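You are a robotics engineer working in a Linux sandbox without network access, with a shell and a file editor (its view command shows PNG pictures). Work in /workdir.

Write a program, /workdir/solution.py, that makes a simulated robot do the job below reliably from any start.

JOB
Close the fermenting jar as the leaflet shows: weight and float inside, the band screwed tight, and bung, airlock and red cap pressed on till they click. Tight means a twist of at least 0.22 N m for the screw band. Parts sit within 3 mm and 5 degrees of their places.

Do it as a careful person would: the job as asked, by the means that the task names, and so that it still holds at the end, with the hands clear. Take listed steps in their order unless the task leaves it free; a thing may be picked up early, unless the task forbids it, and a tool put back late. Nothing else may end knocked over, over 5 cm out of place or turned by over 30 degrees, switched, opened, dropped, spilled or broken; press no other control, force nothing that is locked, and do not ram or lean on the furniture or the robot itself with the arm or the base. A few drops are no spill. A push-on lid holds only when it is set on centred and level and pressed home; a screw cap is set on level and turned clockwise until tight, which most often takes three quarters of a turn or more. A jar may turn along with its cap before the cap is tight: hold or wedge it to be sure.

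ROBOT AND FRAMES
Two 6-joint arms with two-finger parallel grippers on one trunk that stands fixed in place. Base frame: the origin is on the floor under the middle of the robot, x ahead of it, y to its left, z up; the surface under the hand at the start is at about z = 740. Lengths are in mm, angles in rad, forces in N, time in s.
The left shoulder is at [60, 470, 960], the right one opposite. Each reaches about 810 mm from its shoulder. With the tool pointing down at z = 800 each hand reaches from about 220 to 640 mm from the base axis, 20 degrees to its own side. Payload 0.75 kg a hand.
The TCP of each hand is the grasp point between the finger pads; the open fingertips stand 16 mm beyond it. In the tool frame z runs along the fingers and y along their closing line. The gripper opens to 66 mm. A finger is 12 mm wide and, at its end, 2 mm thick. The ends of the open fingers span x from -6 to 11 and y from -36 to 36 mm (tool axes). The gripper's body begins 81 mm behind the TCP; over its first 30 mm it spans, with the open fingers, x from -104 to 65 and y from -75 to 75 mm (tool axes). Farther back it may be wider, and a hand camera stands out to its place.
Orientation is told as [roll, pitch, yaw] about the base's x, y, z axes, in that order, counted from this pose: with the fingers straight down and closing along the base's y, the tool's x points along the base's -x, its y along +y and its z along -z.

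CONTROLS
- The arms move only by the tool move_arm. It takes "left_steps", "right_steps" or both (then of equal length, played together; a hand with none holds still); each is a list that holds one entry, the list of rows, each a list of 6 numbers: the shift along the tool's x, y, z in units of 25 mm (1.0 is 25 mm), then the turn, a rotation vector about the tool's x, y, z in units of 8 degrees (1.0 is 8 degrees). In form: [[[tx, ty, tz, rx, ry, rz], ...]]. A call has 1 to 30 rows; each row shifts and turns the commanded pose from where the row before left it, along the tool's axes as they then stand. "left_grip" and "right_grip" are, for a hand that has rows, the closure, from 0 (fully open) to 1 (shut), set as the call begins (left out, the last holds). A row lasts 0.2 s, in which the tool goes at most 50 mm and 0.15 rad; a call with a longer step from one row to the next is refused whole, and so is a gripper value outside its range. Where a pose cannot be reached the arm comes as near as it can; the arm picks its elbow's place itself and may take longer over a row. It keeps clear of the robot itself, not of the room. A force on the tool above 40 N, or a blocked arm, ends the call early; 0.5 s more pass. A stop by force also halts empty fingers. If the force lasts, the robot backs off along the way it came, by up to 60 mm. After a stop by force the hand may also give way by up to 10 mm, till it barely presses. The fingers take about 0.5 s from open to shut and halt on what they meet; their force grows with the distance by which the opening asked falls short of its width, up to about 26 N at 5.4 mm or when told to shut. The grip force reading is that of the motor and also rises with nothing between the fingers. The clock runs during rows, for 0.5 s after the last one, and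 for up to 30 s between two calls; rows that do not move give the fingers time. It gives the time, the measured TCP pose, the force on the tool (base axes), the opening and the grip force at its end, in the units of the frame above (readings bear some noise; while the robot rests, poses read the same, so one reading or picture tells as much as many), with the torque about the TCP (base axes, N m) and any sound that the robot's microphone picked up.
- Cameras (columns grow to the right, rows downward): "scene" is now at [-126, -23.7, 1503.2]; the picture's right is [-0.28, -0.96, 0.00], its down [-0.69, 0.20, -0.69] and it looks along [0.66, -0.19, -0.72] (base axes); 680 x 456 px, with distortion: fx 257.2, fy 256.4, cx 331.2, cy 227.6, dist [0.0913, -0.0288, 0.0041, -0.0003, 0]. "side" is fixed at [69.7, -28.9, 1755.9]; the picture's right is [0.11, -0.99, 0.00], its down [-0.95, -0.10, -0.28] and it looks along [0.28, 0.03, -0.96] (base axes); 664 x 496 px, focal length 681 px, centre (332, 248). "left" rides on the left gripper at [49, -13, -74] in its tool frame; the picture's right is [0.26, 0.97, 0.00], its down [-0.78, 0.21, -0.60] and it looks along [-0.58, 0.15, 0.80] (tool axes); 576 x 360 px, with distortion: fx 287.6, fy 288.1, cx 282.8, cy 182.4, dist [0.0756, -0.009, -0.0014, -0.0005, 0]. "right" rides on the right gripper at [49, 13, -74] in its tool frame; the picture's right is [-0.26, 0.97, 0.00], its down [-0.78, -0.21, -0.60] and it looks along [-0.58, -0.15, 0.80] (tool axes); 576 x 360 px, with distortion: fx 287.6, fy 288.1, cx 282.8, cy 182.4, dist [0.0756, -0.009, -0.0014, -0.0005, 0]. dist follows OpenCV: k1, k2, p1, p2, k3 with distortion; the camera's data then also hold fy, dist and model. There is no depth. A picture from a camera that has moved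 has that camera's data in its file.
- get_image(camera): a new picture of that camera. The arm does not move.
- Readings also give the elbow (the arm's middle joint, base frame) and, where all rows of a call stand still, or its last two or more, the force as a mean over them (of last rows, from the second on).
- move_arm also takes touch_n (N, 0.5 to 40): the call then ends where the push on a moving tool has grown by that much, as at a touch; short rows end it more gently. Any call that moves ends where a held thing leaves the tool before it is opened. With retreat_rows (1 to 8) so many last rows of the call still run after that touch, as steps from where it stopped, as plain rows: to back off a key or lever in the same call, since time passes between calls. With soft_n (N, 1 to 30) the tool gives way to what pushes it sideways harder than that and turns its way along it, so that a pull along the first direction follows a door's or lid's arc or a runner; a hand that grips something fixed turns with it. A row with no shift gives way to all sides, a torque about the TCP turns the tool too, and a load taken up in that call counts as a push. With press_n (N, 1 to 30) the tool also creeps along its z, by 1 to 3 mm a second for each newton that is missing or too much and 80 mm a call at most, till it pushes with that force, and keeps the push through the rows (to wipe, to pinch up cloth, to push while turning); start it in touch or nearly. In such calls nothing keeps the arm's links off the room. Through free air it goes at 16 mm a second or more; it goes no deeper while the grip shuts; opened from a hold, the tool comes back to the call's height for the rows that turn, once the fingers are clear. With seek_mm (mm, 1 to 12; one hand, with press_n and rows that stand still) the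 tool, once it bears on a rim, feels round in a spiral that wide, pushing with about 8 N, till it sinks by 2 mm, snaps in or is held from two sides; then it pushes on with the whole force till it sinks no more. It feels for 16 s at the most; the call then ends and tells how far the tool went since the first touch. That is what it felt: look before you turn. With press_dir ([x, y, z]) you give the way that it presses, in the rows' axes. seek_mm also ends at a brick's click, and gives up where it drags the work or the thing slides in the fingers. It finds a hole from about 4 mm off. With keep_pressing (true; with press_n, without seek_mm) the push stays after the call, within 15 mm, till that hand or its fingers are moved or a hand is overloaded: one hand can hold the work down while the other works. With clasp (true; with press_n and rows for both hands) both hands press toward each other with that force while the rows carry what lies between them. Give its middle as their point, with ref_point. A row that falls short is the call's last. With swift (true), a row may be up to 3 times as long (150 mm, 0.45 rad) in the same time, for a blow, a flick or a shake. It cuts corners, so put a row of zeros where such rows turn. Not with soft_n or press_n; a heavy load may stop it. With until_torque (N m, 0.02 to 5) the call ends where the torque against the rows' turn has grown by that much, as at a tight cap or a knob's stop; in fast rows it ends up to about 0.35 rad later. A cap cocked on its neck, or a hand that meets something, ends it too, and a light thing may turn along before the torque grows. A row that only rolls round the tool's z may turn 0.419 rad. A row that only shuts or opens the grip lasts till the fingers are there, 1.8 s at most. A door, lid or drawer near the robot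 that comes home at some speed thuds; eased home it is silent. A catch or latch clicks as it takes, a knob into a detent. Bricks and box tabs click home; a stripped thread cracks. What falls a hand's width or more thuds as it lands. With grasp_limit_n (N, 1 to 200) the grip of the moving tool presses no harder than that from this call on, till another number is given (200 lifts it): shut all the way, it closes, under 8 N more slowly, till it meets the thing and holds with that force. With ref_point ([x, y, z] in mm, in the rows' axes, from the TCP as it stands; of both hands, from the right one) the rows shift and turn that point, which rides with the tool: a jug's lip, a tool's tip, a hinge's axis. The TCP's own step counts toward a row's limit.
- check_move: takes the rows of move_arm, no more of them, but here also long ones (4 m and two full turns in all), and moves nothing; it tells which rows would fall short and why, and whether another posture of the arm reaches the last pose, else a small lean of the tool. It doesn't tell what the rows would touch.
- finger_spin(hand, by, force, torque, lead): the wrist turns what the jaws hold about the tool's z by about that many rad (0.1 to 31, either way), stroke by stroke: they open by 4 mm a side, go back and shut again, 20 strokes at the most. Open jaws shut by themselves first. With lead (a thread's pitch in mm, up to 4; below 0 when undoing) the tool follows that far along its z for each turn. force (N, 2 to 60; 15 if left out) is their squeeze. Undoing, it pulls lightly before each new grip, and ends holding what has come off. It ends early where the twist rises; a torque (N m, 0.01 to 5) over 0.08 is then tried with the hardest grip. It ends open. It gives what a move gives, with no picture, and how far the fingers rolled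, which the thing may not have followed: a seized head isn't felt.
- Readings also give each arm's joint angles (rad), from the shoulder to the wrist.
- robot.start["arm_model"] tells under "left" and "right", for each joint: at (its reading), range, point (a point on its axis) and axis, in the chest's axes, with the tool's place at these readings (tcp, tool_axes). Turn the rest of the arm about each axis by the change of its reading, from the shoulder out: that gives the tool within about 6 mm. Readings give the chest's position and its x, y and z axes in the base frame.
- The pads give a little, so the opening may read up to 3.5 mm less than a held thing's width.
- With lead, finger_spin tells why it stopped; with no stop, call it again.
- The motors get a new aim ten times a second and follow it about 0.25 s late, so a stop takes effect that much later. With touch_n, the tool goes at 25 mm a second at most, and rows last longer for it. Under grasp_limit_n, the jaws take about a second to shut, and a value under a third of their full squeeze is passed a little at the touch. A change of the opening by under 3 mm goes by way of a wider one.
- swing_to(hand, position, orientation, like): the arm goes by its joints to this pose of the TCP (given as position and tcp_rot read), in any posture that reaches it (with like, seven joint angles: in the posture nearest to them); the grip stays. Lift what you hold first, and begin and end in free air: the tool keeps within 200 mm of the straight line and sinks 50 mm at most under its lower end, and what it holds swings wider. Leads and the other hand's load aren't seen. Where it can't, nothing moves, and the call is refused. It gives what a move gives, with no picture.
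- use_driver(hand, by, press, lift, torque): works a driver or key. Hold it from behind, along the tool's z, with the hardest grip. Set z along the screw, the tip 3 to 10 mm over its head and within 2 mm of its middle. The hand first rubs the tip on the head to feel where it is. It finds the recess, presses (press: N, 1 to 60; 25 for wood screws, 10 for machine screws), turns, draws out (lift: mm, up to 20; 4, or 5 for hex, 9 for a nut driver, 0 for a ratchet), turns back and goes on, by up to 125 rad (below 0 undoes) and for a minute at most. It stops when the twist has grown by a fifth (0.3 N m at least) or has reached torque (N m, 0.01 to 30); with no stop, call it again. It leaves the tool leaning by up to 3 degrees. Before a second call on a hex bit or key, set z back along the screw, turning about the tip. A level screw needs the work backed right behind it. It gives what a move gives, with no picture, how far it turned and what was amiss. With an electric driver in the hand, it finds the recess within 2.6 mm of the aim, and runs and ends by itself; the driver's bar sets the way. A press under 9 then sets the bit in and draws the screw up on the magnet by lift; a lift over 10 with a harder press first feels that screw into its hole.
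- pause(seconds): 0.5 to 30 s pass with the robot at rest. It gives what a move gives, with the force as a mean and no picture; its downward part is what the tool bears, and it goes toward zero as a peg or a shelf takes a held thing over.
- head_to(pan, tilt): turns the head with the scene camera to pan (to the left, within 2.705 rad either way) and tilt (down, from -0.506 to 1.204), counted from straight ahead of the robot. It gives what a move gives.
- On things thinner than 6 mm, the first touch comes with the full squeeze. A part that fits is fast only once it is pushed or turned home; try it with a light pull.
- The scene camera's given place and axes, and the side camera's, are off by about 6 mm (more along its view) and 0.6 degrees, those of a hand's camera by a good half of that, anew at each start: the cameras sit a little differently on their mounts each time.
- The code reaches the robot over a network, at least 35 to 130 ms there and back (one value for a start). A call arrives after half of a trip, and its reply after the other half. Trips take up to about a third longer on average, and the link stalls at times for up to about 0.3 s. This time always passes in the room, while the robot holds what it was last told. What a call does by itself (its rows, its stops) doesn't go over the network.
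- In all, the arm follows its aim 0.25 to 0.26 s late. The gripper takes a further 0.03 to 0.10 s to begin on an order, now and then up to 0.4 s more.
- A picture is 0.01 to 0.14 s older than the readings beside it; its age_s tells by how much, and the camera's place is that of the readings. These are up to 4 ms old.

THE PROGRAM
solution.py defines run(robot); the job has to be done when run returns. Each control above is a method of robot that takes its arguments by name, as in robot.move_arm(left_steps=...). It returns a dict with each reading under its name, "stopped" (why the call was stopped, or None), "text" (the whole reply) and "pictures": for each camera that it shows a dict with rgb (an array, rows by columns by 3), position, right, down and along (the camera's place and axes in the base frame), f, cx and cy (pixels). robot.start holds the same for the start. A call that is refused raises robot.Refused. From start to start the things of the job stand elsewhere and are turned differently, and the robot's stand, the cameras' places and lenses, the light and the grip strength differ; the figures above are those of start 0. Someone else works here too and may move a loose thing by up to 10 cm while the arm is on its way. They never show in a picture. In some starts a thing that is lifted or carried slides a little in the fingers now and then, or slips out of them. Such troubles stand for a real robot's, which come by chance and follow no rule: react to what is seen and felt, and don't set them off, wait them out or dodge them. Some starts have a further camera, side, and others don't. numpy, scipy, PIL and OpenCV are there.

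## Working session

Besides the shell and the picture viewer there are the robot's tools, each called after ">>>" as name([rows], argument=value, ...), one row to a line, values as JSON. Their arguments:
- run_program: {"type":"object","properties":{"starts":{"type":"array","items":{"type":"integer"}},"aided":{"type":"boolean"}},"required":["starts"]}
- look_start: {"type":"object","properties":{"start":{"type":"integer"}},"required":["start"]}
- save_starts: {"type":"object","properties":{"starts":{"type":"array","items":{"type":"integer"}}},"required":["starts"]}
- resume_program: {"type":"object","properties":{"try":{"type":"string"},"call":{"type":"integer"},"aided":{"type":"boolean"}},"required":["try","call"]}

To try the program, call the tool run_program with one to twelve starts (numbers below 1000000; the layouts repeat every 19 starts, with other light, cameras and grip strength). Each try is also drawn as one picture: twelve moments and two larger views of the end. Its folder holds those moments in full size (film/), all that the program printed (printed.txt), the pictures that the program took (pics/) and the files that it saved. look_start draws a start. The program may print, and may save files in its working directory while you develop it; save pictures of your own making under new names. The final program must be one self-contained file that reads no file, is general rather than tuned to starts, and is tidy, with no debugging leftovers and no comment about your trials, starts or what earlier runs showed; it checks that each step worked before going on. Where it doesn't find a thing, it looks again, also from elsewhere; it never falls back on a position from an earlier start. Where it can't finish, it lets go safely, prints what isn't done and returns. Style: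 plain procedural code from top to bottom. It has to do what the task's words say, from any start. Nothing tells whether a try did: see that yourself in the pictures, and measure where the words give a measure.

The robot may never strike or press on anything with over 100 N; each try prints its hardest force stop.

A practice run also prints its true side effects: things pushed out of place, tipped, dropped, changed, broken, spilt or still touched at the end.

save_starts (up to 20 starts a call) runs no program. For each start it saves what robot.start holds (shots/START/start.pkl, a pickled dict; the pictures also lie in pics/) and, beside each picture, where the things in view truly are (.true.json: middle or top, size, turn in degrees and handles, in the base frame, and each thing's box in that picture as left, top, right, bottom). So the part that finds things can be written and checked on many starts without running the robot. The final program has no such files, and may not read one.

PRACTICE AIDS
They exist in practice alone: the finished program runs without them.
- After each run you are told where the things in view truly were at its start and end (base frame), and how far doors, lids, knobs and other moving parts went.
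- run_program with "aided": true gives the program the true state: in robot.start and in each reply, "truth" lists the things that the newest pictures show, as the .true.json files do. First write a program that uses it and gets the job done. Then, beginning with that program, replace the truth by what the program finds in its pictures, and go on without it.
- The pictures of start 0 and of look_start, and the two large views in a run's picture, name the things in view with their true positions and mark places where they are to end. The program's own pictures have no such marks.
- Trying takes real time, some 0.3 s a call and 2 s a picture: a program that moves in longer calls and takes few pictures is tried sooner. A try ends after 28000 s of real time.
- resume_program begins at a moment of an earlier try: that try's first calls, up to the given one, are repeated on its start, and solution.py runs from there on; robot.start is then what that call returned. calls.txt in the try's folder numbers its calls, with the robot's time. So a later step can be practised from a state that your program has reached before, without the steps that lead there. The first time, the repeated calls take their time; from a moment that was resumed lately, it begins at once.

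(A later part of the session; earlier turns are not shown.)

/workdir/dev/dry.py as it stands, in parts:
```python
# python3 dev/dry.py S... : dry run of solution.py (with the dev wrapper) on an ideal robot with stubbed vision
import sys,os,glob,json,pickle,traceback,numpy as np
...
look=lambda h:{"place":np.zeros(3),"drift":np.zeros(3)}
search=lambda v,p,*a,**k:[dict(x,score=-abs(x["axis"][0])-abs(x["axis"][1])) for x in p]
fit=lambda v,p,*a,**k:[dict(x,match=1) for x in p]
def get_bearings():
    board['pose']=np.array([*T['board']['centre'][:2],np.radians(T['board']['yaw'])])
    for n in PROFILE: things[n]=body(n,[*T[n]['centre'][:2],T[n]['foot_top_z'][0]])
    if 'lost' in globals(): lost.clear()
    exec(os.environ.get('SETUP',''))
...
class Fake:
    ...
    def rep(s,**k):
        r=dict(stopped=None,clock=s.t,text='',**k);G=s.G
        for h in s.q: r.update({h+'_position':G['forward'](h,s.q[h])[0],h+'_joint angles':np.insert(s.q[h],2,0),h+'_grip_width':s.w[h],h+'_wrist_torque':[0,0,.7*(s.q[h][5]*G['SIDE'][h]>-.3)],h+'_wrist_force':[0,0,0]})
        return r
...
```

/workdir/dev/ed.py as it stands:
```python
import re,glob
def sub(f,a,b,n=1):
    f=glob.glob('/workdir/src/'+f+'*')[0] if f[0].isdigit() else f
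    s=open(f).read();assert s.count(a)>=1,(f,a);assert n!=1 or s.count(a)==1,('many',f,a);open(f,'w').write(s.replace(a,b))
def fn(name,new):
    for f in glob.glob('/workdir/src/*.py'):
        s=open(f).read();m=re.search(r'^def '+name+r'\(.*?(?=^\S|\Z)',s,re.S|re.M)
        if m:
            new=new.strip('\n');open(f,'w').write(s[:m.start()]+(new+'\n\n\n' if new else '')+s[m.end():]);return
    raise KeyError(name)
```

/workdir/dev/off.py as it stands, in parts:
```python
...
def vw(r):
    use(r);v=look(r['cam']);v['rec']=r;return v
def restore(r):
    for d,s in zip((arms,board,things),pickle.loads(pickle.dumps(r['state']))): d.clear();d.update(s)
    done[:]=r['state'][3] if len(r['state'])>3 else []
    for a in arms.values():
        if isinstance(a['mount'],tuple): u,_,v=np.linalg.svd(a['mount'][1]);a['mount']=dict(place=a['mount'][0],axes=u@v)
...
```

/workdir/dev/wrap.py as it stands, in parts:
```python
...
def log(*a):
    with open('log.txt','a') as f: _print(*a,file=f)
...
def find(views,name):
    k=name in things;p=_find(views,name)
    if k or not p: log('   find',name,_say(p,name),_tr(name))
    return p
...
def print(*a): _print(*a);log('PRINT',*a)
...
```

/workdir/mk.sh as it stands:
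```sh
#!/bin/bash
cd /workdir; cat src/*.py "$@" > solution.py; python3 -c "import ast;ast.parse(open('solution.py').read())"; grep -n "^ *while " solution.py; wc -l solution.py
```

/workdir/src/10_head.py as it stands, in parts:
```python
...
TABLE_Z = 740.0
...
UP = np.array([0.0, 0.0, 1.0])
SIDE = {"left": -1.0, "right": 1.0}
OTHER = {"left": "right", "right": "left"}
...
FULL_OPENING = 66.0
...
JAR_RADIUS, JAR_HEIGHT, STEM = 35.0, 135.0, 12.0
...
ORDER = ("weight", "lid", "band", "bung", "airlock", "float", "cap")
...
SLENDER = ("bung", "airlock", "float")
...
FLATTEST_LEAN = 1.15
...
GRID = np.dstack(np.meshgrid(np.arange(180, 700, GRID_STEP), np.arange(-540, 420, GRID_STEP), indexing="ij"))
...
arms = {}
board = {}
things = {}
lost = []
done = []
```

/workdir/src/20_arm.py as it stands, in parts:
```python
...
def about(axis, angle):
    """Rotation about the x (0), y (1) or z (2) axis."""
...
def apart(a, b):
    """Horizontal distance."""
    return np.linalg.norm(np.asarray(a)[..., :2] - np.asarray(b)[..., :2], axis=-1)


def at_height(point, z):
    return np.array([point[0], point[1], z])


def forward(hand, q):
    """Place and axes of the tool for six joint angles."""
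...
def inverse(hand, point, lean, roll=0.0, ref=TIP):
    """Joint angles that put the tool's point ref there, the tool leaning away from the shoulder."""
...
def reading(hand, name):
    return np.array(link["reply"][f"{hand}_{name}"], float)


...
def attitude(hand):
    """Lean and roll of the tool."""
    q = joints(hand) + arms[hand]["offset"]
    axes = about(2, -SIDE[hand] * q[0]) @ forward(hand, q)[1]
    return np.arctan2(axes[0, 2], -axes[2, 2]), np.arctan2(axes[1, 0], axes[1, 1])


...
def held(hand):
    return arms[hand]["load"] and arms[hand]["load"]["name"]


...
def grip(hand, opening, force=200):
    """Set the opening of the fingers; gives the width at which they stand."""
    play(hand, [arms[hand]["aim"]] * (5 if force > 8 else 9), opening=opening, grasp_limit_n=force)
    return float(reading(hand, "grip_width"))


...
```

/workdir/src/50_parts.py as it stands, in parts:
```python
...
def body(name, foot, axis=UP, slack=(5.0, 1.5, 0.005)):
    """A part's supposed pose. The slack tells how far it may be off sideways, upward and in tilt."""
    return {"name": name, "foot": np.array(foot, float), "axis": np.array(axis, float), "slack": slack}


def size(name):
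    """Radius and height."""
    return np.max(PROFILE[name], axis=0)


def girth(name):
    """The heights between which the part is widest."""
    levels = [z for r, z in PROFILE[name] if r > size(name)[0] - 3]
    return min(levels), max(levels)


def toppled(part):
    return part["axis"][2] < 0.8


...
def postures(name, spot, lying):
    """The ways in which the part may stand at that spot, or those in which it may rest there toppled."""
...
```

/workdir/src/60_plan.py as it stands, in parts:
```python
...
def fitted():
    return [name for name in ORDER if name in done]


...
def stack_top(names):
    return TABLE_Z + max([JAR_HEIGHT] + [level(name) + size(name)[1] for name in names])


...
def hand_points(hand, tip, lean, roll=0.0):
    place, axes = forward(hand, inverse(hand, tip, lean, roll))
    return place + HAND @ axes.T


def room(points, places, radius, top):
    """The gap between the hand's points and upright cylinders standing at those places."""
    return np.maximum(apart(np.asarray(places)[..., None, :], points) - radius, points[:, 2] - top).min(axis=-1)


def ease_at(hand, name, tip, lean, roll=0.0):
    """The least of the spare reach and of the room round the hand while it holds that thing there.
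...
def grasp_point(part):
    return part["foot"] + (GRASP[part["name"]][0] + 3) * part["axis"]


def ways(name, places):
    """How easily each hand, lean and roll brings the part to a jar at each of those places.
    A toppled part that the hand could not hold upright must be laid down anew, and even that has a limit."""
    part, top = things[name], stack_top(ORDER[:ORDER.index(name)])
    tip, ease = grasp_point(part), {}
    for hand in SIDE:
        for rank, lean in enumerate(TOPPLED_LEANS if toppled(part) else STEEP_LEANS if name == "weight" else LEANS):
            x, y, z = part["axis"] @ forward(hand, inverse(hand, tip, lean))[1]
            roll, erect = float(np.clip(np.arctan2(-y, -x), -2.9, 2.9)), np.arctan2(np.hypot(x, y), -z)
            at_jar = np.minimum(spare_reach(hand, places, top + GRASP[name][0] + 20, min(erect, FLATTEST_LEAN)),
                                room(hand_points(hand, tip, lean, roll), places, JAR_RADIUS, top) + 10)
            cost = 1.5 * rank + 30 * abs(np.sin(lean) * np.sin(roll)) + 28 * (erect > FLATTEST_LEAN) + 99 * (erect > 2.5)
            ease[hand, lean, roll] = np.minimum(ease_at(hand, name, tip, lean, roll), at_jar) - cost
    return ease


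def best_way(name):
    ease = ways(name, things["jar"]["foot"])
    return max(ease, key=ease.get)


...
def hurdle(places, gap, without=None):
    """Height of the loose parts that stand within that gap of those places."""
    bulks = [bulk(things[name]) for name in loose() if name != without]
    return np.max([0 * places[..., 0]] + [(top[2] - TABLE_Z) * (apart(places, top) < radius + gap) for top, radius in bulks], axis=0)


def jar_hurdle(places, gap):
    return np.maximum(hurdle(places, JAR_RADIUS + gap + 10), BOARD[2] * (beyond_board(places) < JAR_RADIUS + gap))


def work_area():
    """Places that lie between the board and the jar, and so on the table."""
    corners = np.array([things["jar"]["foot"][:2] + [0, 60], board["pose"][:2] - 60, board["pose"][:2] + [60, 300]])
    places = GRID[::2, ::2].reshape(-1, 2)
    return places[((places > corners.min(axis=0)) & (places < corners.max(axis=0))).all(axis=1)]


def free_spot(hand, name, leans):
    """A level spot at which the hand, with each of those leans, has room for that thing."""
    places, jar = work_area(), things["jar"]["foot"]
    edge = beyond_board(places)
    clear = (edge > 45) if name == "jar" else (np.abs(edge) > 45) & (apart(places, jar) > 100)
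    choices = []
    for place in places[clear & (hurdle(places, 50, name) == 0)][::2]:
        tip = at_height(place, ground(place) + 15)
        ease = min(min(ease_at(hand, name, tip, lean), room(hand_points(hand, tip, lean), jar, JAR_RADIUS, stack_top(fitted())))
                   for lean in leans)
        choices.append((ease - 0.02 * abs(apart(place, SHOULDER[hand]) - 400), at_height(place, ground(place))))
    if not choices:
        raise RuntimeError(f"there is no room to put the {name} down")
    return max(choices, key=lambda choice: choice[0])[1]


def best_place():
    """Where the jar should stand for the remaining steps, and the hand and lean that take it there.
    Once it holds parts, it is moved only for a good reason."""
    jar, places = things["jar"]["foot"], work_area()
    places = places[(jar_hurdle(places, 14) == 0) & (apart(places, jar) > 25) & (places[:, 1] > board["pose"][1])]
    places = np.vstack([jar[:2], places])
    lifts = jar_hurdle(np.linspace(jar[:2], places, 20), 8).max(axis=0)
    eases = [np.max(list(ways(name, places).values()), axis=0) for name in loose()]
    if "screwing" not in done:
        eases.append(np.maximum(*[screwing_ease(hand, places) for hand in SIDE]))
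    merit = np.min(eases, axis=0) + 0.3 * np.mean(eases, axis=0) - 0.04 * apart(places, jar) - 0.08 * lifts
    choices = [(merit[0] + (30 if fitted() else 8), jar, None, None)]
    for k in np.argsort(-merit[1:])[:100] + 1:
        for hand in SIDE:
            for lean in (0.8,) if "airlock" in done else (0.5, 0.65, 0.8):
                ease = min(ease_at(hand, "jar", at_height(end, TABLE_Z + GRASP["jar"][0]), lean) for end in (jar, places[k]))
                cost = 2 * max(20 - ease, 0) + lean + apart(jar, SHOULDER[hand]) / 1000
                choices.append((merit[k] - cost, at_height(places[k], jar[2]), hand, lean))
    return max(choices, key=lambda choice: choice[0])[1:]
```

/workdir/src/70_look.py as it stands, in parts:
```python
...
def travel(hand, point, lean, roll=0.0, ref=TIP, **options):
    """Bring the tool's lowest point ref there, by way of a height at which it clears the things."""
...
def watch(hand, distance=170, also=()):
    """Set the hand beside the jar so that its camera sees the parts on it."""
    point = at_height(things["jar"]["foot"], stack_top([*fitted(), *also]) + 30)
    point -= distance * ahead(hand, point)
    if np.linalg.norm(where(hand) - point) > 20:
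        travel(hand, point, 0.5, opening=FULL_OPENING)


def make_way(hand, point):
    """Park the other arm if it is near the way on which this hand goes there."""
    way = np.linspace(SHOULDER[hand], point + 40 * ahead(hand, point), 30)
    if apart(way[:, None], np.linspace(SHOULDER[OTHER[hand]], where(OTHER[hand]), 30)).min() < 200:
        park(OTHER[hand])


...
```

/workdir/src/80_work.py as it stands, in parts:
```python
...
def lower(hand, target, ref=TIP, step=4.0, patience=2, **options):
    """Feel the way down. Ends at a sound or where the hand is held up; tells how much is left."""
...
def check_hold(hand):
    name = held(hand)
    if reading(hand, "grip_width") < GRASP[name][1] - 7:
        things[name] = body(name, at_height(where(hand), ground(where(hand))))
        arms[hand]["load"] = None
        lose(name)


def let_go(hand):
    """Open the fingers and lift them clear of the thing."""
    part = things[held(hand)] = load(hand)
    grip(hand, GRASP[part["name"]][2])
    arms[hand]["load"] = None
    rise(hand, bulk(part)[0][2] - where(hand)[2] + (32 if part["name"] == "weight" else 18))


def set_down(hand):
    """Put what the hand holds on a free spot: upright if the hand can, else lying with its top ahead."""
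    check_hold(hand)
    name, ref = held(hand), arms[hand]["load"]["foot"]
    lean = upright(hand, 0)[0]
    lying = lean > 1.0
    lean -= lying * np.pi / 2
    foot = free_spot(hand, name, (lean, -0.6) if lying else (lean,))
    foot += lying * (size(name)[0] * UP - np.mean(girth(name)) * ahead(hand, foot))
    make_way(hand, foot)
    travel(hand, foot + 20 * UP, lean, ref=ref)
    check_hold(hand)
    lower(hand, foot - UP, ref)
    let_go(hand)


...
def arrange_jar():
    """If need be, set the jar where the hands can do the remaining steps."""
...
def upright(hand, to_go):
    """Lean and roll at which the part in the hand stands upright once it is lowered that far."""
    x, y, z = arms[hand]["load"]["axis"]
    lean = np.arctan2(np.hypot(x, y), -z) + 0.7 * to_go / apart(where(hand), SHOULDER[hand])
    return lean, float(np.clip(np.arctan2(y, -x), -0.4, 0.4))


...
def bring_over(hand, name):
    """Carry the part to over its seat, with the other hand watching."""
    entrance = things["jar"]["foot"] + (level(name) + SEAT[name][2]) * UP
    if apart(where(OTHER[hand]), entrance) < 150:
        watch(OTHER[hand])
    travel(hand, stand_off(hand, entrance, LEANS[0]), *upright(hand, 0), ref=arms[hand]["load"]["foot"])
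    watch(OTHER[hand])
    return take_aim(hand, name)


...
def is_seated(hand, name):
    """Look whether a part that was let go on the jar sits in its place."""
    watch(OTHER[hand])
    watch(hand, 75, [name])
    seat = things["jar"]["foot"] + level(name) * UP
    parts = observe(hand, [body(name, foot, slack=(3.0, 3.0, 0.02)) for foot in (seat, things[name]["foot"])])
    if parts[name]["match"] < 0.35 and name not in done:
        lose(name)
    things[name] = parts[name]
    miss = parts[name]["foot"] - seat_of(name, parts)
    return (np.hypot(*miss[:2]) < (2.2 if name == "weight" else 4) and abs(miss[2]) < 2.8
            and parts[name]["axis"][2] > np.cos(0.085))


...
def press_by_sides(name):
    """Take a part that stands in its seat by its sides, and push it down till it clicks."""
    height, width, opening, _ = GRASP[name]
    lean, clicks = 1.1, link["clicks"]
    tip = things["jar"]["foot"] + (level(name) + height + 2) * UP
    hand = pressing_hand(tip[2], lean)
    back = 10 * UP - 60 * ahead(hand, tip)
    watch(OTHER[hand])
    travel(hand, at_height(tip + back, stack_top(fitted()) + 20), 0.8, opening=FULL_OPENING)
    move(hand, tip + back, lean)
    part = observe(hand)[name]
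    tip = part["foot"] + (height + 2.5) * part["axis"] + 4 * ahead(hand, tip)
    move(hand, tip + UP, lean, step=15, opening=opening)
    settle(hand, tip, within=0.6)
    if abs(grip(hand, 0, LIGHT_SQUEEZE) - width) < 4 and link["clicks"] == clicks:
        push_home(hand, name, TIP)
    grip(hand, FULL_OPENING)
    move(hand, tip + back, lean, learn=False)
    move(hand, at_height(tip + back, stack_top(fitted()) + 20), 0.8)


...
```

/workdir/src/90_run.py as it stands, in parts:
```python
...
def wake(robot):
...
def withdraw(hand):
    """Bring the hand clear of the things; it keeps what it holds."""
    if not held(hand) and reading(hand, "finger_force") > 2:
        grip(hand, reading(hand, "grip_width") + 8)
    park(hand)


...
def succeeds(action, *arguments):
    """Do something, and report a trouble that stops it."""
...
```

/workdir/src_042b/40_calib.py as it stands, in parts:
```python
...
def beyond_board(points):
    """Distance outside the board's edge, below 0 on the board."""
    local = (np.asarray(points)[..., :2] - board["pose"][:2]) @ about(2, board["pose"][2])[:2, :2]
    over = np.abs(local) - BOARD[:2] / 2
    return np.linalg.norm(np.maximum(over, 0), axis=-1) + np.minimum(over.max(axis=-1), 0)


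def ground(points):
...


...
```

```bash
cd /workdir && python3 - <<'E'
exec(open('dev/ed.py').read())
sub('dev/dry.py',"h+'_wrist_force':[0,0,0]}","h+'_wrist_force':[0,0,0],h+'_finger_force':0}")
sub('90','grip(hand, reading(hand, "grip_width") + 8)','grip(hand, FULL_OPENING)')
sub('80','''    watch(OTHER[hand])
    watch(hand, 75, [name])
''','''    watch(hand, 75, [name])
    watch(OTHER[hand])
''')
sub('dev/dry.py','score=-abs(x["axis"][0])-abs(x["axis"][1])','score=x["axis"]@(things[x["name"]]["axis"] if not any(held(h) for h in SIDE) else UP)')
E
cat > /tmp/t.py <<'E'
def run(robot):
    wake(robot);get_bearings();done.append('calibration');arrange_jar();done.extend(['weight','lid','band','screwing'])
    rng=np.random.default_rng(int(things['lid']['foot'][0]))
    for name in SLENDER:
        a=rng.uniform(0,6.3);spot=things[name]['foot']+(40 if name=='float' else 70)*about(2,a)[0];spot[0]=np.clip(spot[0],215,590)
        things[name]=postures(name,at_height(spot,ground(spot)),True)[min(rng.integers(0,24 if name=='bung' else 16),16)]
        log('SET',name,spot,things[name]['axis'])
        succeeds(do_step,name) or done.append(name)
        for h in SIDE: arms[h]['load']=None
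E
./mk.sh /tmp/t.py dev/wrap.py; for s in 0 1 2 3 4 5 6 7 8 9 10 11 12 13 14 15 16 17 18; do python3 dev/dry.py $s | grep -v "^[0-9]* \['float"; grep -E "SET|pick|set_down|PRINT" /tmp/dry/log.txt | sed -E 's/^[0-9]+ #[0-9]+ //; s/ +/ /g; s/ (bung|airlock|float) (-?[0-9]\.)/ \2/' | tr '\n' ';' | sed 's/SET/\n/g'; done
```

```text
1570 solution.py
pick left jar 0.50;
 bung [ 322.8 -203.3 740. ] [0.9 0.4 0. ];pick right -0.60 0.47;
 airlock [490.3 94.5 740. ] [0.4 0.9 0. ];pick left 0.20 -1.91;set_down left;pick left -0.50 0.00;
 float [254.7 -58.9 758. ] [-0. 1. 0.];pick right 0.60 -0.51;set_down right;pick right -0.50 -0.00;pick left jar 0.50;
 bung [447. 47. 740.] [-0.7 0.7 0. ];pick left 0.50 2.90;
 airlock [590. 77.1 740. ] [-0.7 -0.7 0. ];pick left 0.60 1.71;set_down left;pick left -0.60 -0.00;
 float [ 327. -111.5 758. ] [ 1. -0. 0.];pick right 0.20 0.91;set_down right;pick right -0.50 -0.00;Trouble: the bung could not be taken upright
Trouble: the airlock could not be taken upright
pick left jar 0.50;
 bung [ 431.8 -424.1 740. ] [ 0. -1. 0.];pick right 0.20 1.69;set_down right;pick right 0.20 -0.00;set_down right;pick right 0.20 0.00;set_down right;pick right 0.20 -0.00;set_down right;pick right 0.20 0.00;set_down right;pick right 0.20 -0.00;set_down right;pick right 0.20 -0.00;set_down right;PRINT Trouble: the bung could not be taken upright;
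 airlock [435. 134.9 740. ] [0.7 0.7 0. ];pick left 0.00 -1.53;set_down left;pick left 0.60 0.00;set_down left;pick left 0.60 0.00;set_down left;pick left 0.60 -0.00;set_down left;pick left 0.60 0.00;set_down left;pick left 0.60 -0.00;set_down left;pick left 0.60 -0.00;set_down left;PRINT Trouble: the airlock could not be taken upright;
 float [332.8 -88. 758. ] [ 1. -0. 0.];pick right 0.20 0.93;set_down right;pick right -0.50 -0.00;Trouble: the bung could not be taken upright
pick left jar 0.50;
 bung [551.4 183.4 740. ] [0.7 0.7 0. ];pick left 0.40 -1.33;set_down left;pick left 0.20 0.00;set_down left;pick left 0.20 -0.00;set_down left;pick left 0.20 0.00;set_down left;pick left 0.20 0.00;set_down left;pick left 0.20 -0.00;set_down left;pick left 0.20 -0.00;set_down left;PRINT Trouble: the bung could not be taken upright;
 airlock [590. 32.3 740. ] [-0.4 0.9 0. ];pick left 0.70 -2.54;
 float [ 297.3 -142.6 758. ] [ 0.7 -0.7 0. ];pick right 0.20 1.69;set_down right;pick right -0.50 0.00;
 bung [436.1 -69.2 740. ] [ 0.9 -0.4 0. ];pick right 0.40 1.23;set_down right;pick right -0.60 0.00;
 airlock [397. 35.7 740. ] [0.7 0.7 0. ];pick right 0.20 0.20;set_down right;pick right -0.60 -0.00;
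 float [ 274. -283.8 758. ] [-0.9 0.4 0. ];pick right 0.20 -1.98;set_down right;pick right -0.50 0.00;Trouble: the bung could not be taken upright
Trouble: the airlock could not be taken upright
pick left jar 0.50;
 bung [350.3 -49.1 740. ] [ 1. -0. 0.];pick right 0.20 0.97;set_down right;pick right 0.60 -0.00;set_down right;pick right 0.60 0.00;set_down right;pick right 0.60 -0.00;set_down right;pick right 0.60 -0.00;set_down right;pick right 0.60 -0.00;set_down right;pick right 0.60 -0.00;set_down right;PRINT Trouble: the bung could not be taken upright;
 airlock [493. 101.3 740. ] [ 0.7 -0.7 0. ];pick left 0.60 0.10;set_down left;pick left 0.20 0.00;set_down left;pick left 0.20 0.00;set_down left;pick left 0.20 0.00;set_down left;pick left 0.20 0.00;set_down left;pick left 0.20 0.00;set_down left;pick left 0.20 0.00;set_down left;PRINT Trouble: the airlock could not be taken upright;
 float [ 336. -115.3 758. ] [-0.9 0.4 0. ];pick right 0.20 -1.80;set_down right;pick right -0.50 -0.00;pick left jar 0.50;
 bung [ 426.1 -417.1 740. ] [-0. 1. 0.];pick right 0.20 -1.43;set_down right;pick right -0.50 -0.00;
 airlock [541.6 -37.1 740. ] [-0.9 -0.4 0. ];pick right 0.50 -2.76;
 float [ 353.2 -193. 758. ] [0.4 0.9 0. ];pick right -0.60 -0.48;Trouble: the airlock could not be taken upright
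Trouble: the float could not be taken upright
pick left jar 0.50;
 bung [465.5 4.4 740. ] [-0. -0. -1.];pick left 0.70 -2.90;set_down left;pick left -0.50 -0.00;
 airlock [ 590. -188.2 740. ] [0.7 0.7 0. ];pick right 0.40 -0.33;set_down right;pick right 0.40 0.00;set_down right;pick right 0.40 -0.00;set_down right;pick right 0.40 -0.00;set_down right;pick right 0.40 -0.00;set_down right;pick right 0.40 -0.00;set_down right;pick right 0.40 -0.00;set_down right;PRINT Trouble: the airlock could not be taken upright;
 float [296.7 -34.4 758. ] [0.4 0.9 0. ];pick right 0.20 -0.10;set_down right;pick right 0.20 -0.00;set_down right;pick right 0.20 0.00;set_down right;pick right 0.20 0.00;set_down right;pick right 0.20 -0.00;set_down right;pick right 0.20 0.00;set_down right;pick right 0.20 -0.00;set_down right;PRINT Trouble: the float could not be taken upright;
 bung [ 484.8 -179.1 740. ] [0.4 0.9 0. ];pick right 0.20 -0.59;set_down right;pick right -0.50 -0.00;
 airlock [ 461.2 -364.8 740. ] [-0.9 -0.4 0. ];pick right 0.60 2.90;
 float [280.6 -64.7 758. ] [ 0.7 -0.7 0. ];pick left 0.20 -0.39;set_down left;pick right 0.40 2.10;set_down right;pick right -0.50 0.00;Trouble: the bung could not be taken upright
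Trouble: the airlock could not be taken upright
Trouble: the float could not be taken upright

 bung [ 321.9 -251.3 746. ] [-0.4 0.9 0. ];pick right 0.20 -1.27;set_down right;pick right 0.40 -0.00;set_down right;pick right 0.40 0.00;set_down right;pick right 0.40 -0.00;set_down right;pick right 0.40 0.00;set_down right;pick right 0.40 -0.00;set_down right;pick right 0.40 0.00;set_down right;PRINT Trouble: the bung could not be taken upright;
 airlock [ 321.3 -324. 740. ] [ 0.9 -0.4 0. ];pick right 0.20 0.94;set_down right;pick right 0.40 -0.00;set_down right;pick right 0.40 -0.00;set_down right;pick right 0.40 -0.00;set_down right;pick right 0.40 -0.00;set_down right;pick right 0.40 -0.00;set_down right;pick right 0.40 0.00;set_down right;PRINT Trouble: the airlock could not be taken upright;
 float [ 375.2 -223.8 758. ] [ 1. -0. 0.];pick right 0.20 0.65;set_down right;pick right 0.40 0.00;set_down right;pick right 0.40 0.00;set_down right;pick right 0.40 -0.00;set_down right;pick right 0.40 0.00;set_down right;pick right 0.40 0.00;set_down right;pick right 0.40 -0.00;set_down right;PRINT Trouble: the float could not be taken upright;pick left jar 0.50;
 bung [579.9 -84. 740. ] [-0. -0. -1.];pick right 0.70 -2.90;set_down right;pick right -0.50 -0.00;
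 airlock [ 550.9 -112.2 740. ] [-0. 1. 0.];pick right 0.40 -0.99;set_down right;pick right -0.60 -0.00;
 float [306.1 -37.5 758. ] [-0.9 -0.4 0. ];pick right 0.60 -2.37;pick left jar 0.50;
 bung [225.3 -30.2 740. ] [-0.7 -0.7 0. ];pick right 0.60 -2.64;
 airlock [375.6 52.2 740. ] [0.9 0.4 0. ];pick right 0.60 0.74;set_down right;pick right -0.50 -0.00;
 float [ 332.8 -141.5 758. ] [-0.7 -0.7 0. ];pick right 0.60 -2.90;
 bung [ 493.3 -115.2 740. ] [-0.7 -0.7 0. ];pick right 0.50 2.90;
 airlock [524.6 42.2 740. ] [0.9 0.4 0. ];pick left 0.20 -1.16;set_down left;pick left -0.50 0.00;
 float [ 334.8 -108.5 758. ] [-0.7 -0.7 0. ];pick right 0.60 -2.90;pick left jar 0.50;
 bung [589.8 104.9 740. ] [ 0. -1. 0.];pick left 0.60 1.05;set_down left;pick left -0.50 0.00;
 airlock [ 590. -270.1 740. ] [0.7 0.7 0. ];pick right 0.40 -0.46;set_down right;pick right -0.60 -0.00;
 float [316.8 -36. 758. ] [ 1. -0. 0.];pick right 0.20 1.02;set_down right;pick right -0.50 0.00;pick left jar 0.50;
 bung [560.4 -40.6 740. ] [0.7 0.7 0. ];pick right 0.60 -0.09;set_down right;pick right -0.50 0.00;
 airlock [492.1 106.3 740. ] [-0.4 0.9 0. ];pick left 0.50 -2.62;
 float [ 292.3 -159.6 758. ] [ 0.7 -0.7 0. ];pick right 0.20 1.67;set_down right;pick right -0.50 -0.00;pick left jar 0.50;
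 bung [283.8 112.8 740. ] [0.4 0.9 0. ];pick left 0.20 -2.18;set_down left;pick left -0.60 -0.00;
 airlock [466.5 -67.7 740. ] [-0.9 0.4 0. ];pick right 0.40 -1.96;set_down right;pick right -0.60 -0.00;
 float [ 245.6 -110.2 758. ] [0.4 0.9 0. ];pick right -0.50 -0.09;pick left jar 0.50;
 bung [513.8 -10.3 740. ] [0.9 0.4 0. ];pick right 0.60 0.47;set_down right;pick right -0.50 -0.00;
 airlock [ 412.3 -434.5 740. ] [0.4 0.9 0. ];pick right 0.20 -1.11;set_down right;pick right -0.60 0.00;
 float [253.7 -51.9 758. ] [-0. 1. 0.];pick left 0.60 -2.71;Trouble: the bung could not be taken upright
pick left jar 0.50;
 bung [484.1 111.6 740. ] [0.7 0.7 0. ];pick left 0.20 -1.49;set_down left;pick left 0.20 0.00;set_down left;pick left 0.20 0.00;set_down left;pick left 0.20 -0.00;set_down left;pick left 0.20 0.00;set_down left;pick left 0.20 0.00;set_down left;pick left 0.20 0.00;set_down left;PRINT Trouble: the bung could not be taken upright;
 airlock [380.4 114.8 740. ] [-0.7 0.7 0. ];pick left 0.50 2.90;
 float [368. -59. 758.] [-0.7 0.7 0. ];pick right 0.20 -1.40;set_down right;pick right -0.50 0.00;Trouble: the bung could not be taken upright
Trouble: the float could not be taken upright
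pick left jar 0.50;
 bung [431. 181.7 740. ] [-0. -0. -1.];pick left 0.70 -2.90;set_down left;pick left 0.60 0.00;set_down left;pick left 0.60 -0.00;set_down left;pick left 0.60 0.00;set_down left;pick left 0.60 -0.00;set_down left;pick left 0.60 -0.00;set_down left;pick left 0.60 0.00;set_down left;PRINT Trouble: the bung could not be taken upright;
 airlock [590. -44.5 740. ] [-0.9 -0.4 0. ];pick right 0.60 -2.81;
 float [ 322.1 -107.1 758. ] [0.4 0.9 0. ];pick right 0.20 -0.23;set_down right;pick right 0.20 0.00;set_down right;pick right 0.20 -0.00;set_down right;pick right 0.20 0.00;set_down right;pick right 0.20 -0.00;set_down right;pick right 0.20 -0.00;set_down right;pick right 0.20 0.00;set_down right;PRINT Trouble: the float could not be taken upright;
```

```bash
cd /workdir && cat > /tmp/e3.py <<'E'
exec(open('/workdir/dev/ed.py').read())
fn('postures','''
def resting(name, spot, axis):
    """The part at that spot of the table or the board: upright, lying or upside down."""
    radius, height = size(name)
    if abs(axis[2]) > 0.7:
        return body(name, spot + height * (axis[2] < 0) * UP, axis)
    return body(name, spot + radius * UP - np.mean(girth(name)) * axis, axis, (5.0, 1.5, 0.02))


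def postures(name, spot, lying):
    """The ways in which the part may stand at that spot, or those in which it may rest there toppled."""
    if lying:
        axes = [about(2, k * np.pi / 8)[0] for k in range(16)] + [-UP] * (name == "bung")
        return [resting(name, spot, axis) for axis in axes]
    in_hole = name in ("bung", "airlock") and spot[2] > TABLE_Z
    return [body(name, spot - depth * UP) for depth in (0, STEM)[:1 + in_hole]]
''')
sub('60','def ways(name, places):','def ways(part, places):')
sub('60','''    part, top = things[name], stack_top(ORDER[:ORDER.index(name)])
    tip, ease = grasp_point(part), {}''','''    name, tip, ease = part["name"], grasp_point(part), {}
    top = stack_top(ORDER[:ORDER.index(name)])''')
sub('60','28 * (erect','45 * (erect')
sub('60','ways(name, things["jar"]["foot"])','ways(things[name], things["jar"]["foot"])')
sub('60','list(ways(name, places)','list(ways(things[name], places)')
fn('work_area','''
def work_area(step, margin):
    """Places from the board to the jar, and so on the table, with a margin to either side."""
    jar, middle = things["jar"]["foot"][:2], board["pose"][:2]
    corners = np.array([jar + [0, 60 + margin], middle - [60, margin], middle + [60 + margin / 2, 300]])
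    places = GRID[::step, ::step].reshape(-1, 2)
    return places[((places > corners.min(axis=0)) & (places < corners.max(axis=0))).all(axis=1)]
''')
fn('free_spot','''
def free_spot(hand):
    """Foot, lean and roll with which the hand puts its part down so that it is easily picked up again."""
    name, erect, jar = held(hand), upright(hand, 0)[0], things["jar"]["foot"]
    attitudes = [(erect, 0.0)] if erect < 1 else [(erect - np.pi / 2, 0.0), (np.pi / 2 - erect, np.copysign(2.9, attitude(hand)[1]))]
    places = work_area(5, 110)
    places = places[(np.abs(beyond_board(places)) > 38) & (apart(places, jar) > 90) & (hurdle(places, 50, name) == 0)]
    choices = [(-np.inf, things[name]["foot"], *attitudes[0])]
    for spot in np.c_[places, ground(places)] if name != "jar" else ():
        for lean, roll in attitudes:
            part = resting(name, spot, forward(hand, inverse(hand, spot, lean, roll))[1] @ arms[hand]["load"]["axis"])
            points = hand_points(hand, grasp_point(part), lean, roll)
            ease = min(ease_at(hand, name, grasp_point(part), lean, roll), max(ways(part, jar).values()) + 8,
                       room(points, jar, JAR_RADIUS, stack_top(fitted())) + 10)
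            choices.append((ease - 0.02 * apart(spot, board["pose"]), part["foot"], lean, roll))
    return max(choices, key=lambda choice: choice[0])[1:]
''')
sub('60','''    jar, places = things["jar"]["foot"], work_area()
    places = places[(jar_hurdle(places, 14) == 0) & (apart(places, jar) > 25) & (places[:, 1] > board["pose"][1])]
    places = np.vstack([jar[:2], places])''','''    jar, places = things["jar"]["foot"], work_area(2, 0)
    places = np.vstack([jar[:2], places[(jar_hurdle(places, 14) == 0) & (apart(places, jar) > 25)]])''')
fn('set_down','''
def set_down(hand):
    """Put what the hand holds on a free spot."""
    check_hold(hand)
    foot, lean, roll = free_spot(hand)
    make_way(hand, foot)
    travel(hand, foot + 20 * UP, lean, roll, arms[hand]["load"]["foot"])
    check_hold(hand)
    lower(hand, foot - UP, arms[hand]["load"]["foot"])
    let_go(hand)
''')
E
python3 /tmp/e3.py; cat >> /tmp/t.py <<'E'
_bw=best_way
def best_way(name):
    log('pick_ease %d'%max(ways(things[name],things['jar']['foot']).values()));return _bw(name)
E
./mk.sh /tmp/t.py dev/wrap.py; time for s in 0 1 2 3 4 5 6 7 8 9 10 11 12 13 14 15 16 17 18; do python3 dev/dry.py $s | grep -v "^[0-9]* \['float"; echo -n "$s:"; grep -E "SET|pick|set_down|PRINT" /tmp/dry/log.txt | sed -E 's/^[0-9]+ #[0-9]+ //; s/ +/ /g; s/ (bung|airlock|float) (-?[0-9]\.)/ \2/; s/SET (.).*/| \1/; s/pick_ease /e/; s/pick //; s/set_down.*/v/; s/ight//; s/eft//' | tr '\n' ' '; echo; done
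```

```text
1575 solution.py
0:l jar 0.50 | b e22 r -0.60 0.47 | a e-21 l 0.20 -1.91 v e27 l 0.60 -2.85 | f e-21 r 0.60 -0.51 v e27 r -0.50 -0.00 
1:l jar 0.50 | b e-21 l 0.50 2.90 | a e-29 l 0.60 1.71 v e27 l 0.60 2.85 | f e-14 r 0.20 0.91 v e27 r 0.60 2.86 
2:l jar 0.50 | b e-15 r 0.20 1.69 v e27 r 0.60 2.85 | a e-61 l 0.00 -1.53 v e27 l 0.60 -2.85 | f e-14 r 0.20 0.93 v e27 r 0.60 2.86 
3:l jar 0.50 | b e-22 l 0.40 -1.33 v e27 l 0.60 -2.86 | a e3 l 0.70 -2.54 | f e-15 r 0.20 1.69 v e27 r 0.60 2.85 
4:| b e-32 r 0.40 1.23 v e27 r 0.60 2.86 | a e-52 r 0.20 0.20 v e27 r 0.60 2.86 | f e-15 r 0.20 -1.98 v e27 r 0.60 -2.85 
5:l jar 0.50 | b e-21 r 0.20 0.97 v e27 r 0.60 2.86 | a e-16 l 0.60 0.10 v e27 l -0.50 -0.00 | f e0 l 0.60 2.29 
6:l jar 0.50 | b e-15 r 0.20 -1.43 v e27 r 0.60 -2.85 | a e23 r 0.50 -2.76 | f e22 r -0.60 -0.48 
7:l jar 0.50 | b e-41 l 0.70 -2.90 v e23 l 0.50 -2.90 | a e-15 r 0.40 -0.33 v e-10 r 0.20 0.00 v e27 r 0.60 2.86 | f e-8 l 0.70 -2.16 
8:| b e-15 r 0.20 -0.59 v e27 r 0.60 -2.86 | a e27 r 0.60 2.90 | f e-12 l 0.20 -0.39 v e27 l 0.60 -2.86 
9:| b e-17 r 0.20 -1.27 v e25 r 0.50 -2.87 | a e-14 r 0.20 0.94 v e19 r 0.60 2.86 | f e-6 r -0.60 0.73 
10:l jar 0.50 | b e-44 r 0.70 -2.90 v e26 r -0.50 0.00 | a e-21 r 0.40 -0.99 v e27 r 0.60 -2.86 | f e20 r 0.60 -2.37 
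11:l jar 0.50 | b e23 r 0.60 -2.64 | a e-46 r 0.60 0.74 v e27 r -0.50 0.00 | f e27 r 0.60 -2.90 
12:| b e25 r 0.50 2.90 | a e-51 l 0.20 -1.16 v e27 l 0.60 -2.85 | f e27 r 0.60 -2.90 
13:l jar 0.50 | b e-27 l 0.60 1.05 v e27 l 0.60 2.87 | a e-16 r 0.40 -0.46 v e26 r 0.60 -2.87 | f e-15 r 0.20 1.02 v e27 r 0.60 2.86 
14:l jar 0.50 | b e-14 r 0.60 -0.09 v e24 r 0.60 -2.90 | a e15 l 0.50 -2.62 | f e-15 r 0.20 1.67 v e27 r 0.60 2.85 
15:l jar 0.50 | b e-14 l 0.20 -2.18 v e27 l 0.60 -2.86 | a e-19 l 0.50 2.56 | f e24 r -0.50 -0.09 
16:l jar 0.50 | b e-20 r 0.60 0.47 v e27 r 0.60 2.90 | a e-15 r 0.20 -1.11 v e27 r 0.60 -2.85 | f e22 l 0.60 -2.71 
17:l jar 0.50 | b e-42 l 0.20 -1.49 v e27 l 0.60 -2.85 | a e-18 l 0.50 2.90 | f e-6 l 0.50 2.84 
18:l jar 0.50 | b e-40 l 0.70 -2.90 v e27 l 0.60 -2.90 | a e13 r 0.60 -2.81 | f e-11 r 0.20 -0.23 v e27 r 0.60 -2.86 
real	1m16.101s
user	1m18.610s
sys	0m1.202s
```

```bash
cd /workdir && python3 - <<'E'
exec(open('dev/ed.py').read())
sub('60','''            cost = 1.5 * rank + 30 * abs(np.sin(lean) * np.sin(roll)) + 45 * (erect > FLATTEST_LEAN) + 99 * (erect > 2.5)
            ease[hand, lean, roll] = np.minimum(ease_at(hand, name, tip, lean, roll), at_jar) - cost
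''','''            cost = 1.5 * rank + 30 * abs(np.sin(lean) * np.sin(roll)) + 99 * (erect > 2.5)
            merit = np.minimum(ease_at(hand, name, tip, lean, roll), at_jar) - cost
            ease[hand, lean, roll] = np.minimum(merit, merit / 10) if erect > FLATTEST_LEAN else merit
''')
E
./mk.sh /tmp/t.py dev/wrap.py; for s in 1 2 7 15 17; do python3 dev/dry.py $s | grep -v "^[0-9]* \['float"; echo -n "$s:"; grep -E "SET|pick|set_down|PRINT" /tmp/dry/log.txt | sed -E 's/^[0-9]+ #[0-9]+ //; s/ +/ /g; s/ (bung|airlock|float) (-?[0-9]\.)/ \2/; s/SET (.).*/| \1/; s/pick_ease /e/; s/pick //; s/set_down.*/v/; s/ight//; s/eft//' | tr '\n' ' '; echo; done
cp /tmp/t.py dev/t_plan.py
cat dev/ev.py | head -40
cat > /tmp/v.py <<'E'
exec(open('dev/off.py').read())
R=load_run('042_start0')
V=[r for r in R if r['cam']!='scene']
r=[r for r in V if r['tag'].startswith('pick')][0];restore(r);things.clear();lost[:]=['jar',*ORDER]
views=[vw(r) for r in V[:12] if r['tag'].startswith('get_b')];t=time.time()
for n in lost:
    p=find(views,n);print(n,p and (p['foot'],round(p['match'],2),round(p['colour'],2)))
print(time.time()-t)
S=[r for r in V if r['tag'].startswith('survey')];restore(S[0]);views=[]
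for r in S[:7]:
    views.append(vw(r));t=time.time();p=find(views,'bung');print(r['n'],p and (p['foot'],p['axis'],round(p['match'],2),round(p['colour'],2)),time.time()-t)
E
python3 /tmp/v.py
```

```text
1576 solution.py
1:l jar 0.50 | b e-7 l 0.00 2.90 v e27 l 0.60 2.85 | a e1 l 0.60 1.71 v e27 l 0.60 2.85 | f e3 r 0.20 0.91 v e27 r 0.60 2.86 
2:l jar 0.50 | b e2 r 0.20 1.69 v e27 r 0.60 2.85 | a e-16 l 0.00 -1.53 v e27 l 0.60 -2.85 | f e3 r 0.20 0.93 v e27 r 0.60 2.86 
7:l jar 0.50 | b e0 l 0.70 -2.90 v e23 l 0.50 -2.90 | a e2 r 0.40 -0.33 v e3 r 0.20 0.00 v e27 r 0.60 2.86 | f e3 r 0.20 -0.10 v e27 r 0.60 -2.86 
15:l jar 0.50 | b e3 l 0.20 -2.18 v e27 l 0.60 -2.86 | a e2 r 0.40 -1.96 v e30 r -0.60 -0.00 | f e24 r -0.50 -0.09 
17:l jar 0.50 | b e0 l 0.20 -1.49 v e27 l 0.60 -2.85 | a e-7 l 0.20 2.90 v e27 l 0.60 2.86 | f e2 r 0.20 -1.40 v e27 r 0.60 -2.85 
# replays all observations of runs; python3 dev/ev.py 'glob' 'python overrides' [prof]
import os;os.environ['OMP_NUM_THREADS']=os.environ['OPENBLAS_NUM_THREADS']='1'
exec(open('dev/ov.py').read().split("if __name__")[0])
cv2.setNumThreads(1)
from multiprocessing import Pool
OBS=('bring_over','check_seated','over_band','insert','press_by_sides','press_cap')
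def resid(P,A):
    for p in P:
        if p.get('match',0)<.45: continue
        C=np.array(PROFILE[p['name']],float)
        for v in FV:
            X,uv,nr=drawn(v,p,P)
            if len(X)<8: continue
            f,w=edges(plate(v,p['name']),uv,nr,3.5);m=((f-uv)*nr).sum(1)
            z=(X-p['foot'])@p['axis'];e=X-p['foot']-z[:,None]*p['axis'];rr=np.linalg.norm(e,axis=1);e=unit(e)
            J=np.array([((project(v,X+.1*s)-uv)*nr).sum(1)*10 for s in(e,p['axis'])]).T
            for i in range(len(X)):
                dd=np.hypot(C[:,0]-rr[i],C[:,1]-z[i]);key=tuple(C[dd.argmin()]) if dd.min()<.01 else (round(rr[i],1),-1)
                A.setdefault((p['name'],*key),[]).append((*J[i],m[i],w[i]))
def one(d):
    global look
    R=rec(d);link['gap']=np.zeros(3);E=[];A={};held=None;L=look;skip=0
    for n,r in R.items():
        t=r['tag'].split()
        if not t or n==skip: continue
        if t[0]=='pick': held=None
        if t[0] not in OBS or n+1 not in R: continue
        skip=n+1;r2=R[n+1];restore(r2);V=[vw(r),vw(r2)];h=V[0]['hand'];ex=None
        if t[0] in('bring_over','insert'):
            if held: arms[h]['load']=held
            ex=load(h)
        if t[0]=='check_seated': ex=body(t[2],things['jar']['foot']+level(t[2])*UP,UP,(3,3,.06))
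        it=iter(V);look=lambda h:next(it)
        try: P=observe(h,ex)
        except RuntimeError as e: print(d,n+1,e);continue
        finally: look=L
        m=list(P)[-1];s=SEAT[m][0];mid=lambda m:P[m]['foot']+P[m]['axis']*HT[m]/2
        if t[0] in('bring_over','insert'): keep_load(h,P[m]);held=arms[h]['load']
        T=r2['truth'];tm=lambda m:np.array([*T[m]['centre'][:2],np.mean(T[m]['foot_top_z'])]);B=about(2,SIDE[h]*joints(h)[0])
        E.append((m,{'bring_over':'far','insert':'near'}.get(t[0],'seat'),d,n+1,(mid(m)-mid(s)-tm(m)+tm(s))@B,np.degrees(P[m]['axis']@B)[:2],T[m]['tilt'],P[m]['match'],V[1]['drift'],(mid(s)-tm(s))[2]))
jar (array([334.6, 108.1, 738.9]), np.float64(0.86), np.float32(0.69))
weight (array([289.1, -24.2, 757.8]), np.float64(0.78), np.float32(0.33))
lid (array([368.8, -24.6, 758.4]), np.float64(0.78), np.float32(0.49))
band (array([ 364.5, -110.1,  757.1]), np.float64(0.84), np.float32(0.48))
bung (array([ 285.6, -262.4,  739.7]), np.float64(0.87), np.float32(0.71))
airlock (array([440.9, 145.8, 738.5]), np.float64(0.55), np.float32(0.31))
float (array([283.9, -84.3, 758. ]), np.float64(0.87), np.float32(0.53))
cap (array([ 288.4, -197.6,  756.9]), np.float64(0.95), np.float32(0.52))
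7.782463788986206
253 None 0.4659402370452881
256 None 0.8795304298400879
259 (array([ 211.9, -265.6,  751.6]), array([-0.9, -0.3, -0. ]), np.float64(0.7), np.float32(0.25)) 1.1009979248046875
262 (array([ 211.9, -265.6,  751.6]), array([-0.9, -0.3, -0. ]), np.float64(0.7), np.float32(0.25)) 1.2568435668945312
265 (array([ 211.9, -265.6,  751.6]), array([-0.9, -0.3, -0. ]), np.float64(0.7), np.float32(0.25)) 1.8550338745117188
268 (array([ 211.9, -265.6,  751.6]), array([-0.9, -0.3, -0. ]), np.float64(0.7), np.float32(0.25)) 2.0769293308258057
271 (array([ 211.9, -265.6,  751.6]), array([-0.9, -0.3, -0. ]), np.float64(0.7), np.float32(0.25)) 2.3025400638580322
```

```bash
cd /workdir && cat > /tmp/t.py <<'E'
_sb=screw_band
def screw_band():
    try: _sb()
    except RuntimeError as e:
        if lost: raise
        log('PRINT dev: screw failed',e)
E
./mk.sh /tmp/t.py dev/wrap.py; python3 dev/dry.py 0 8 5
```

```text
1570 solution.py
0 ['cap'] 223 377
8 ['cap'] 222 384
5 ['cap'] 234 396
```

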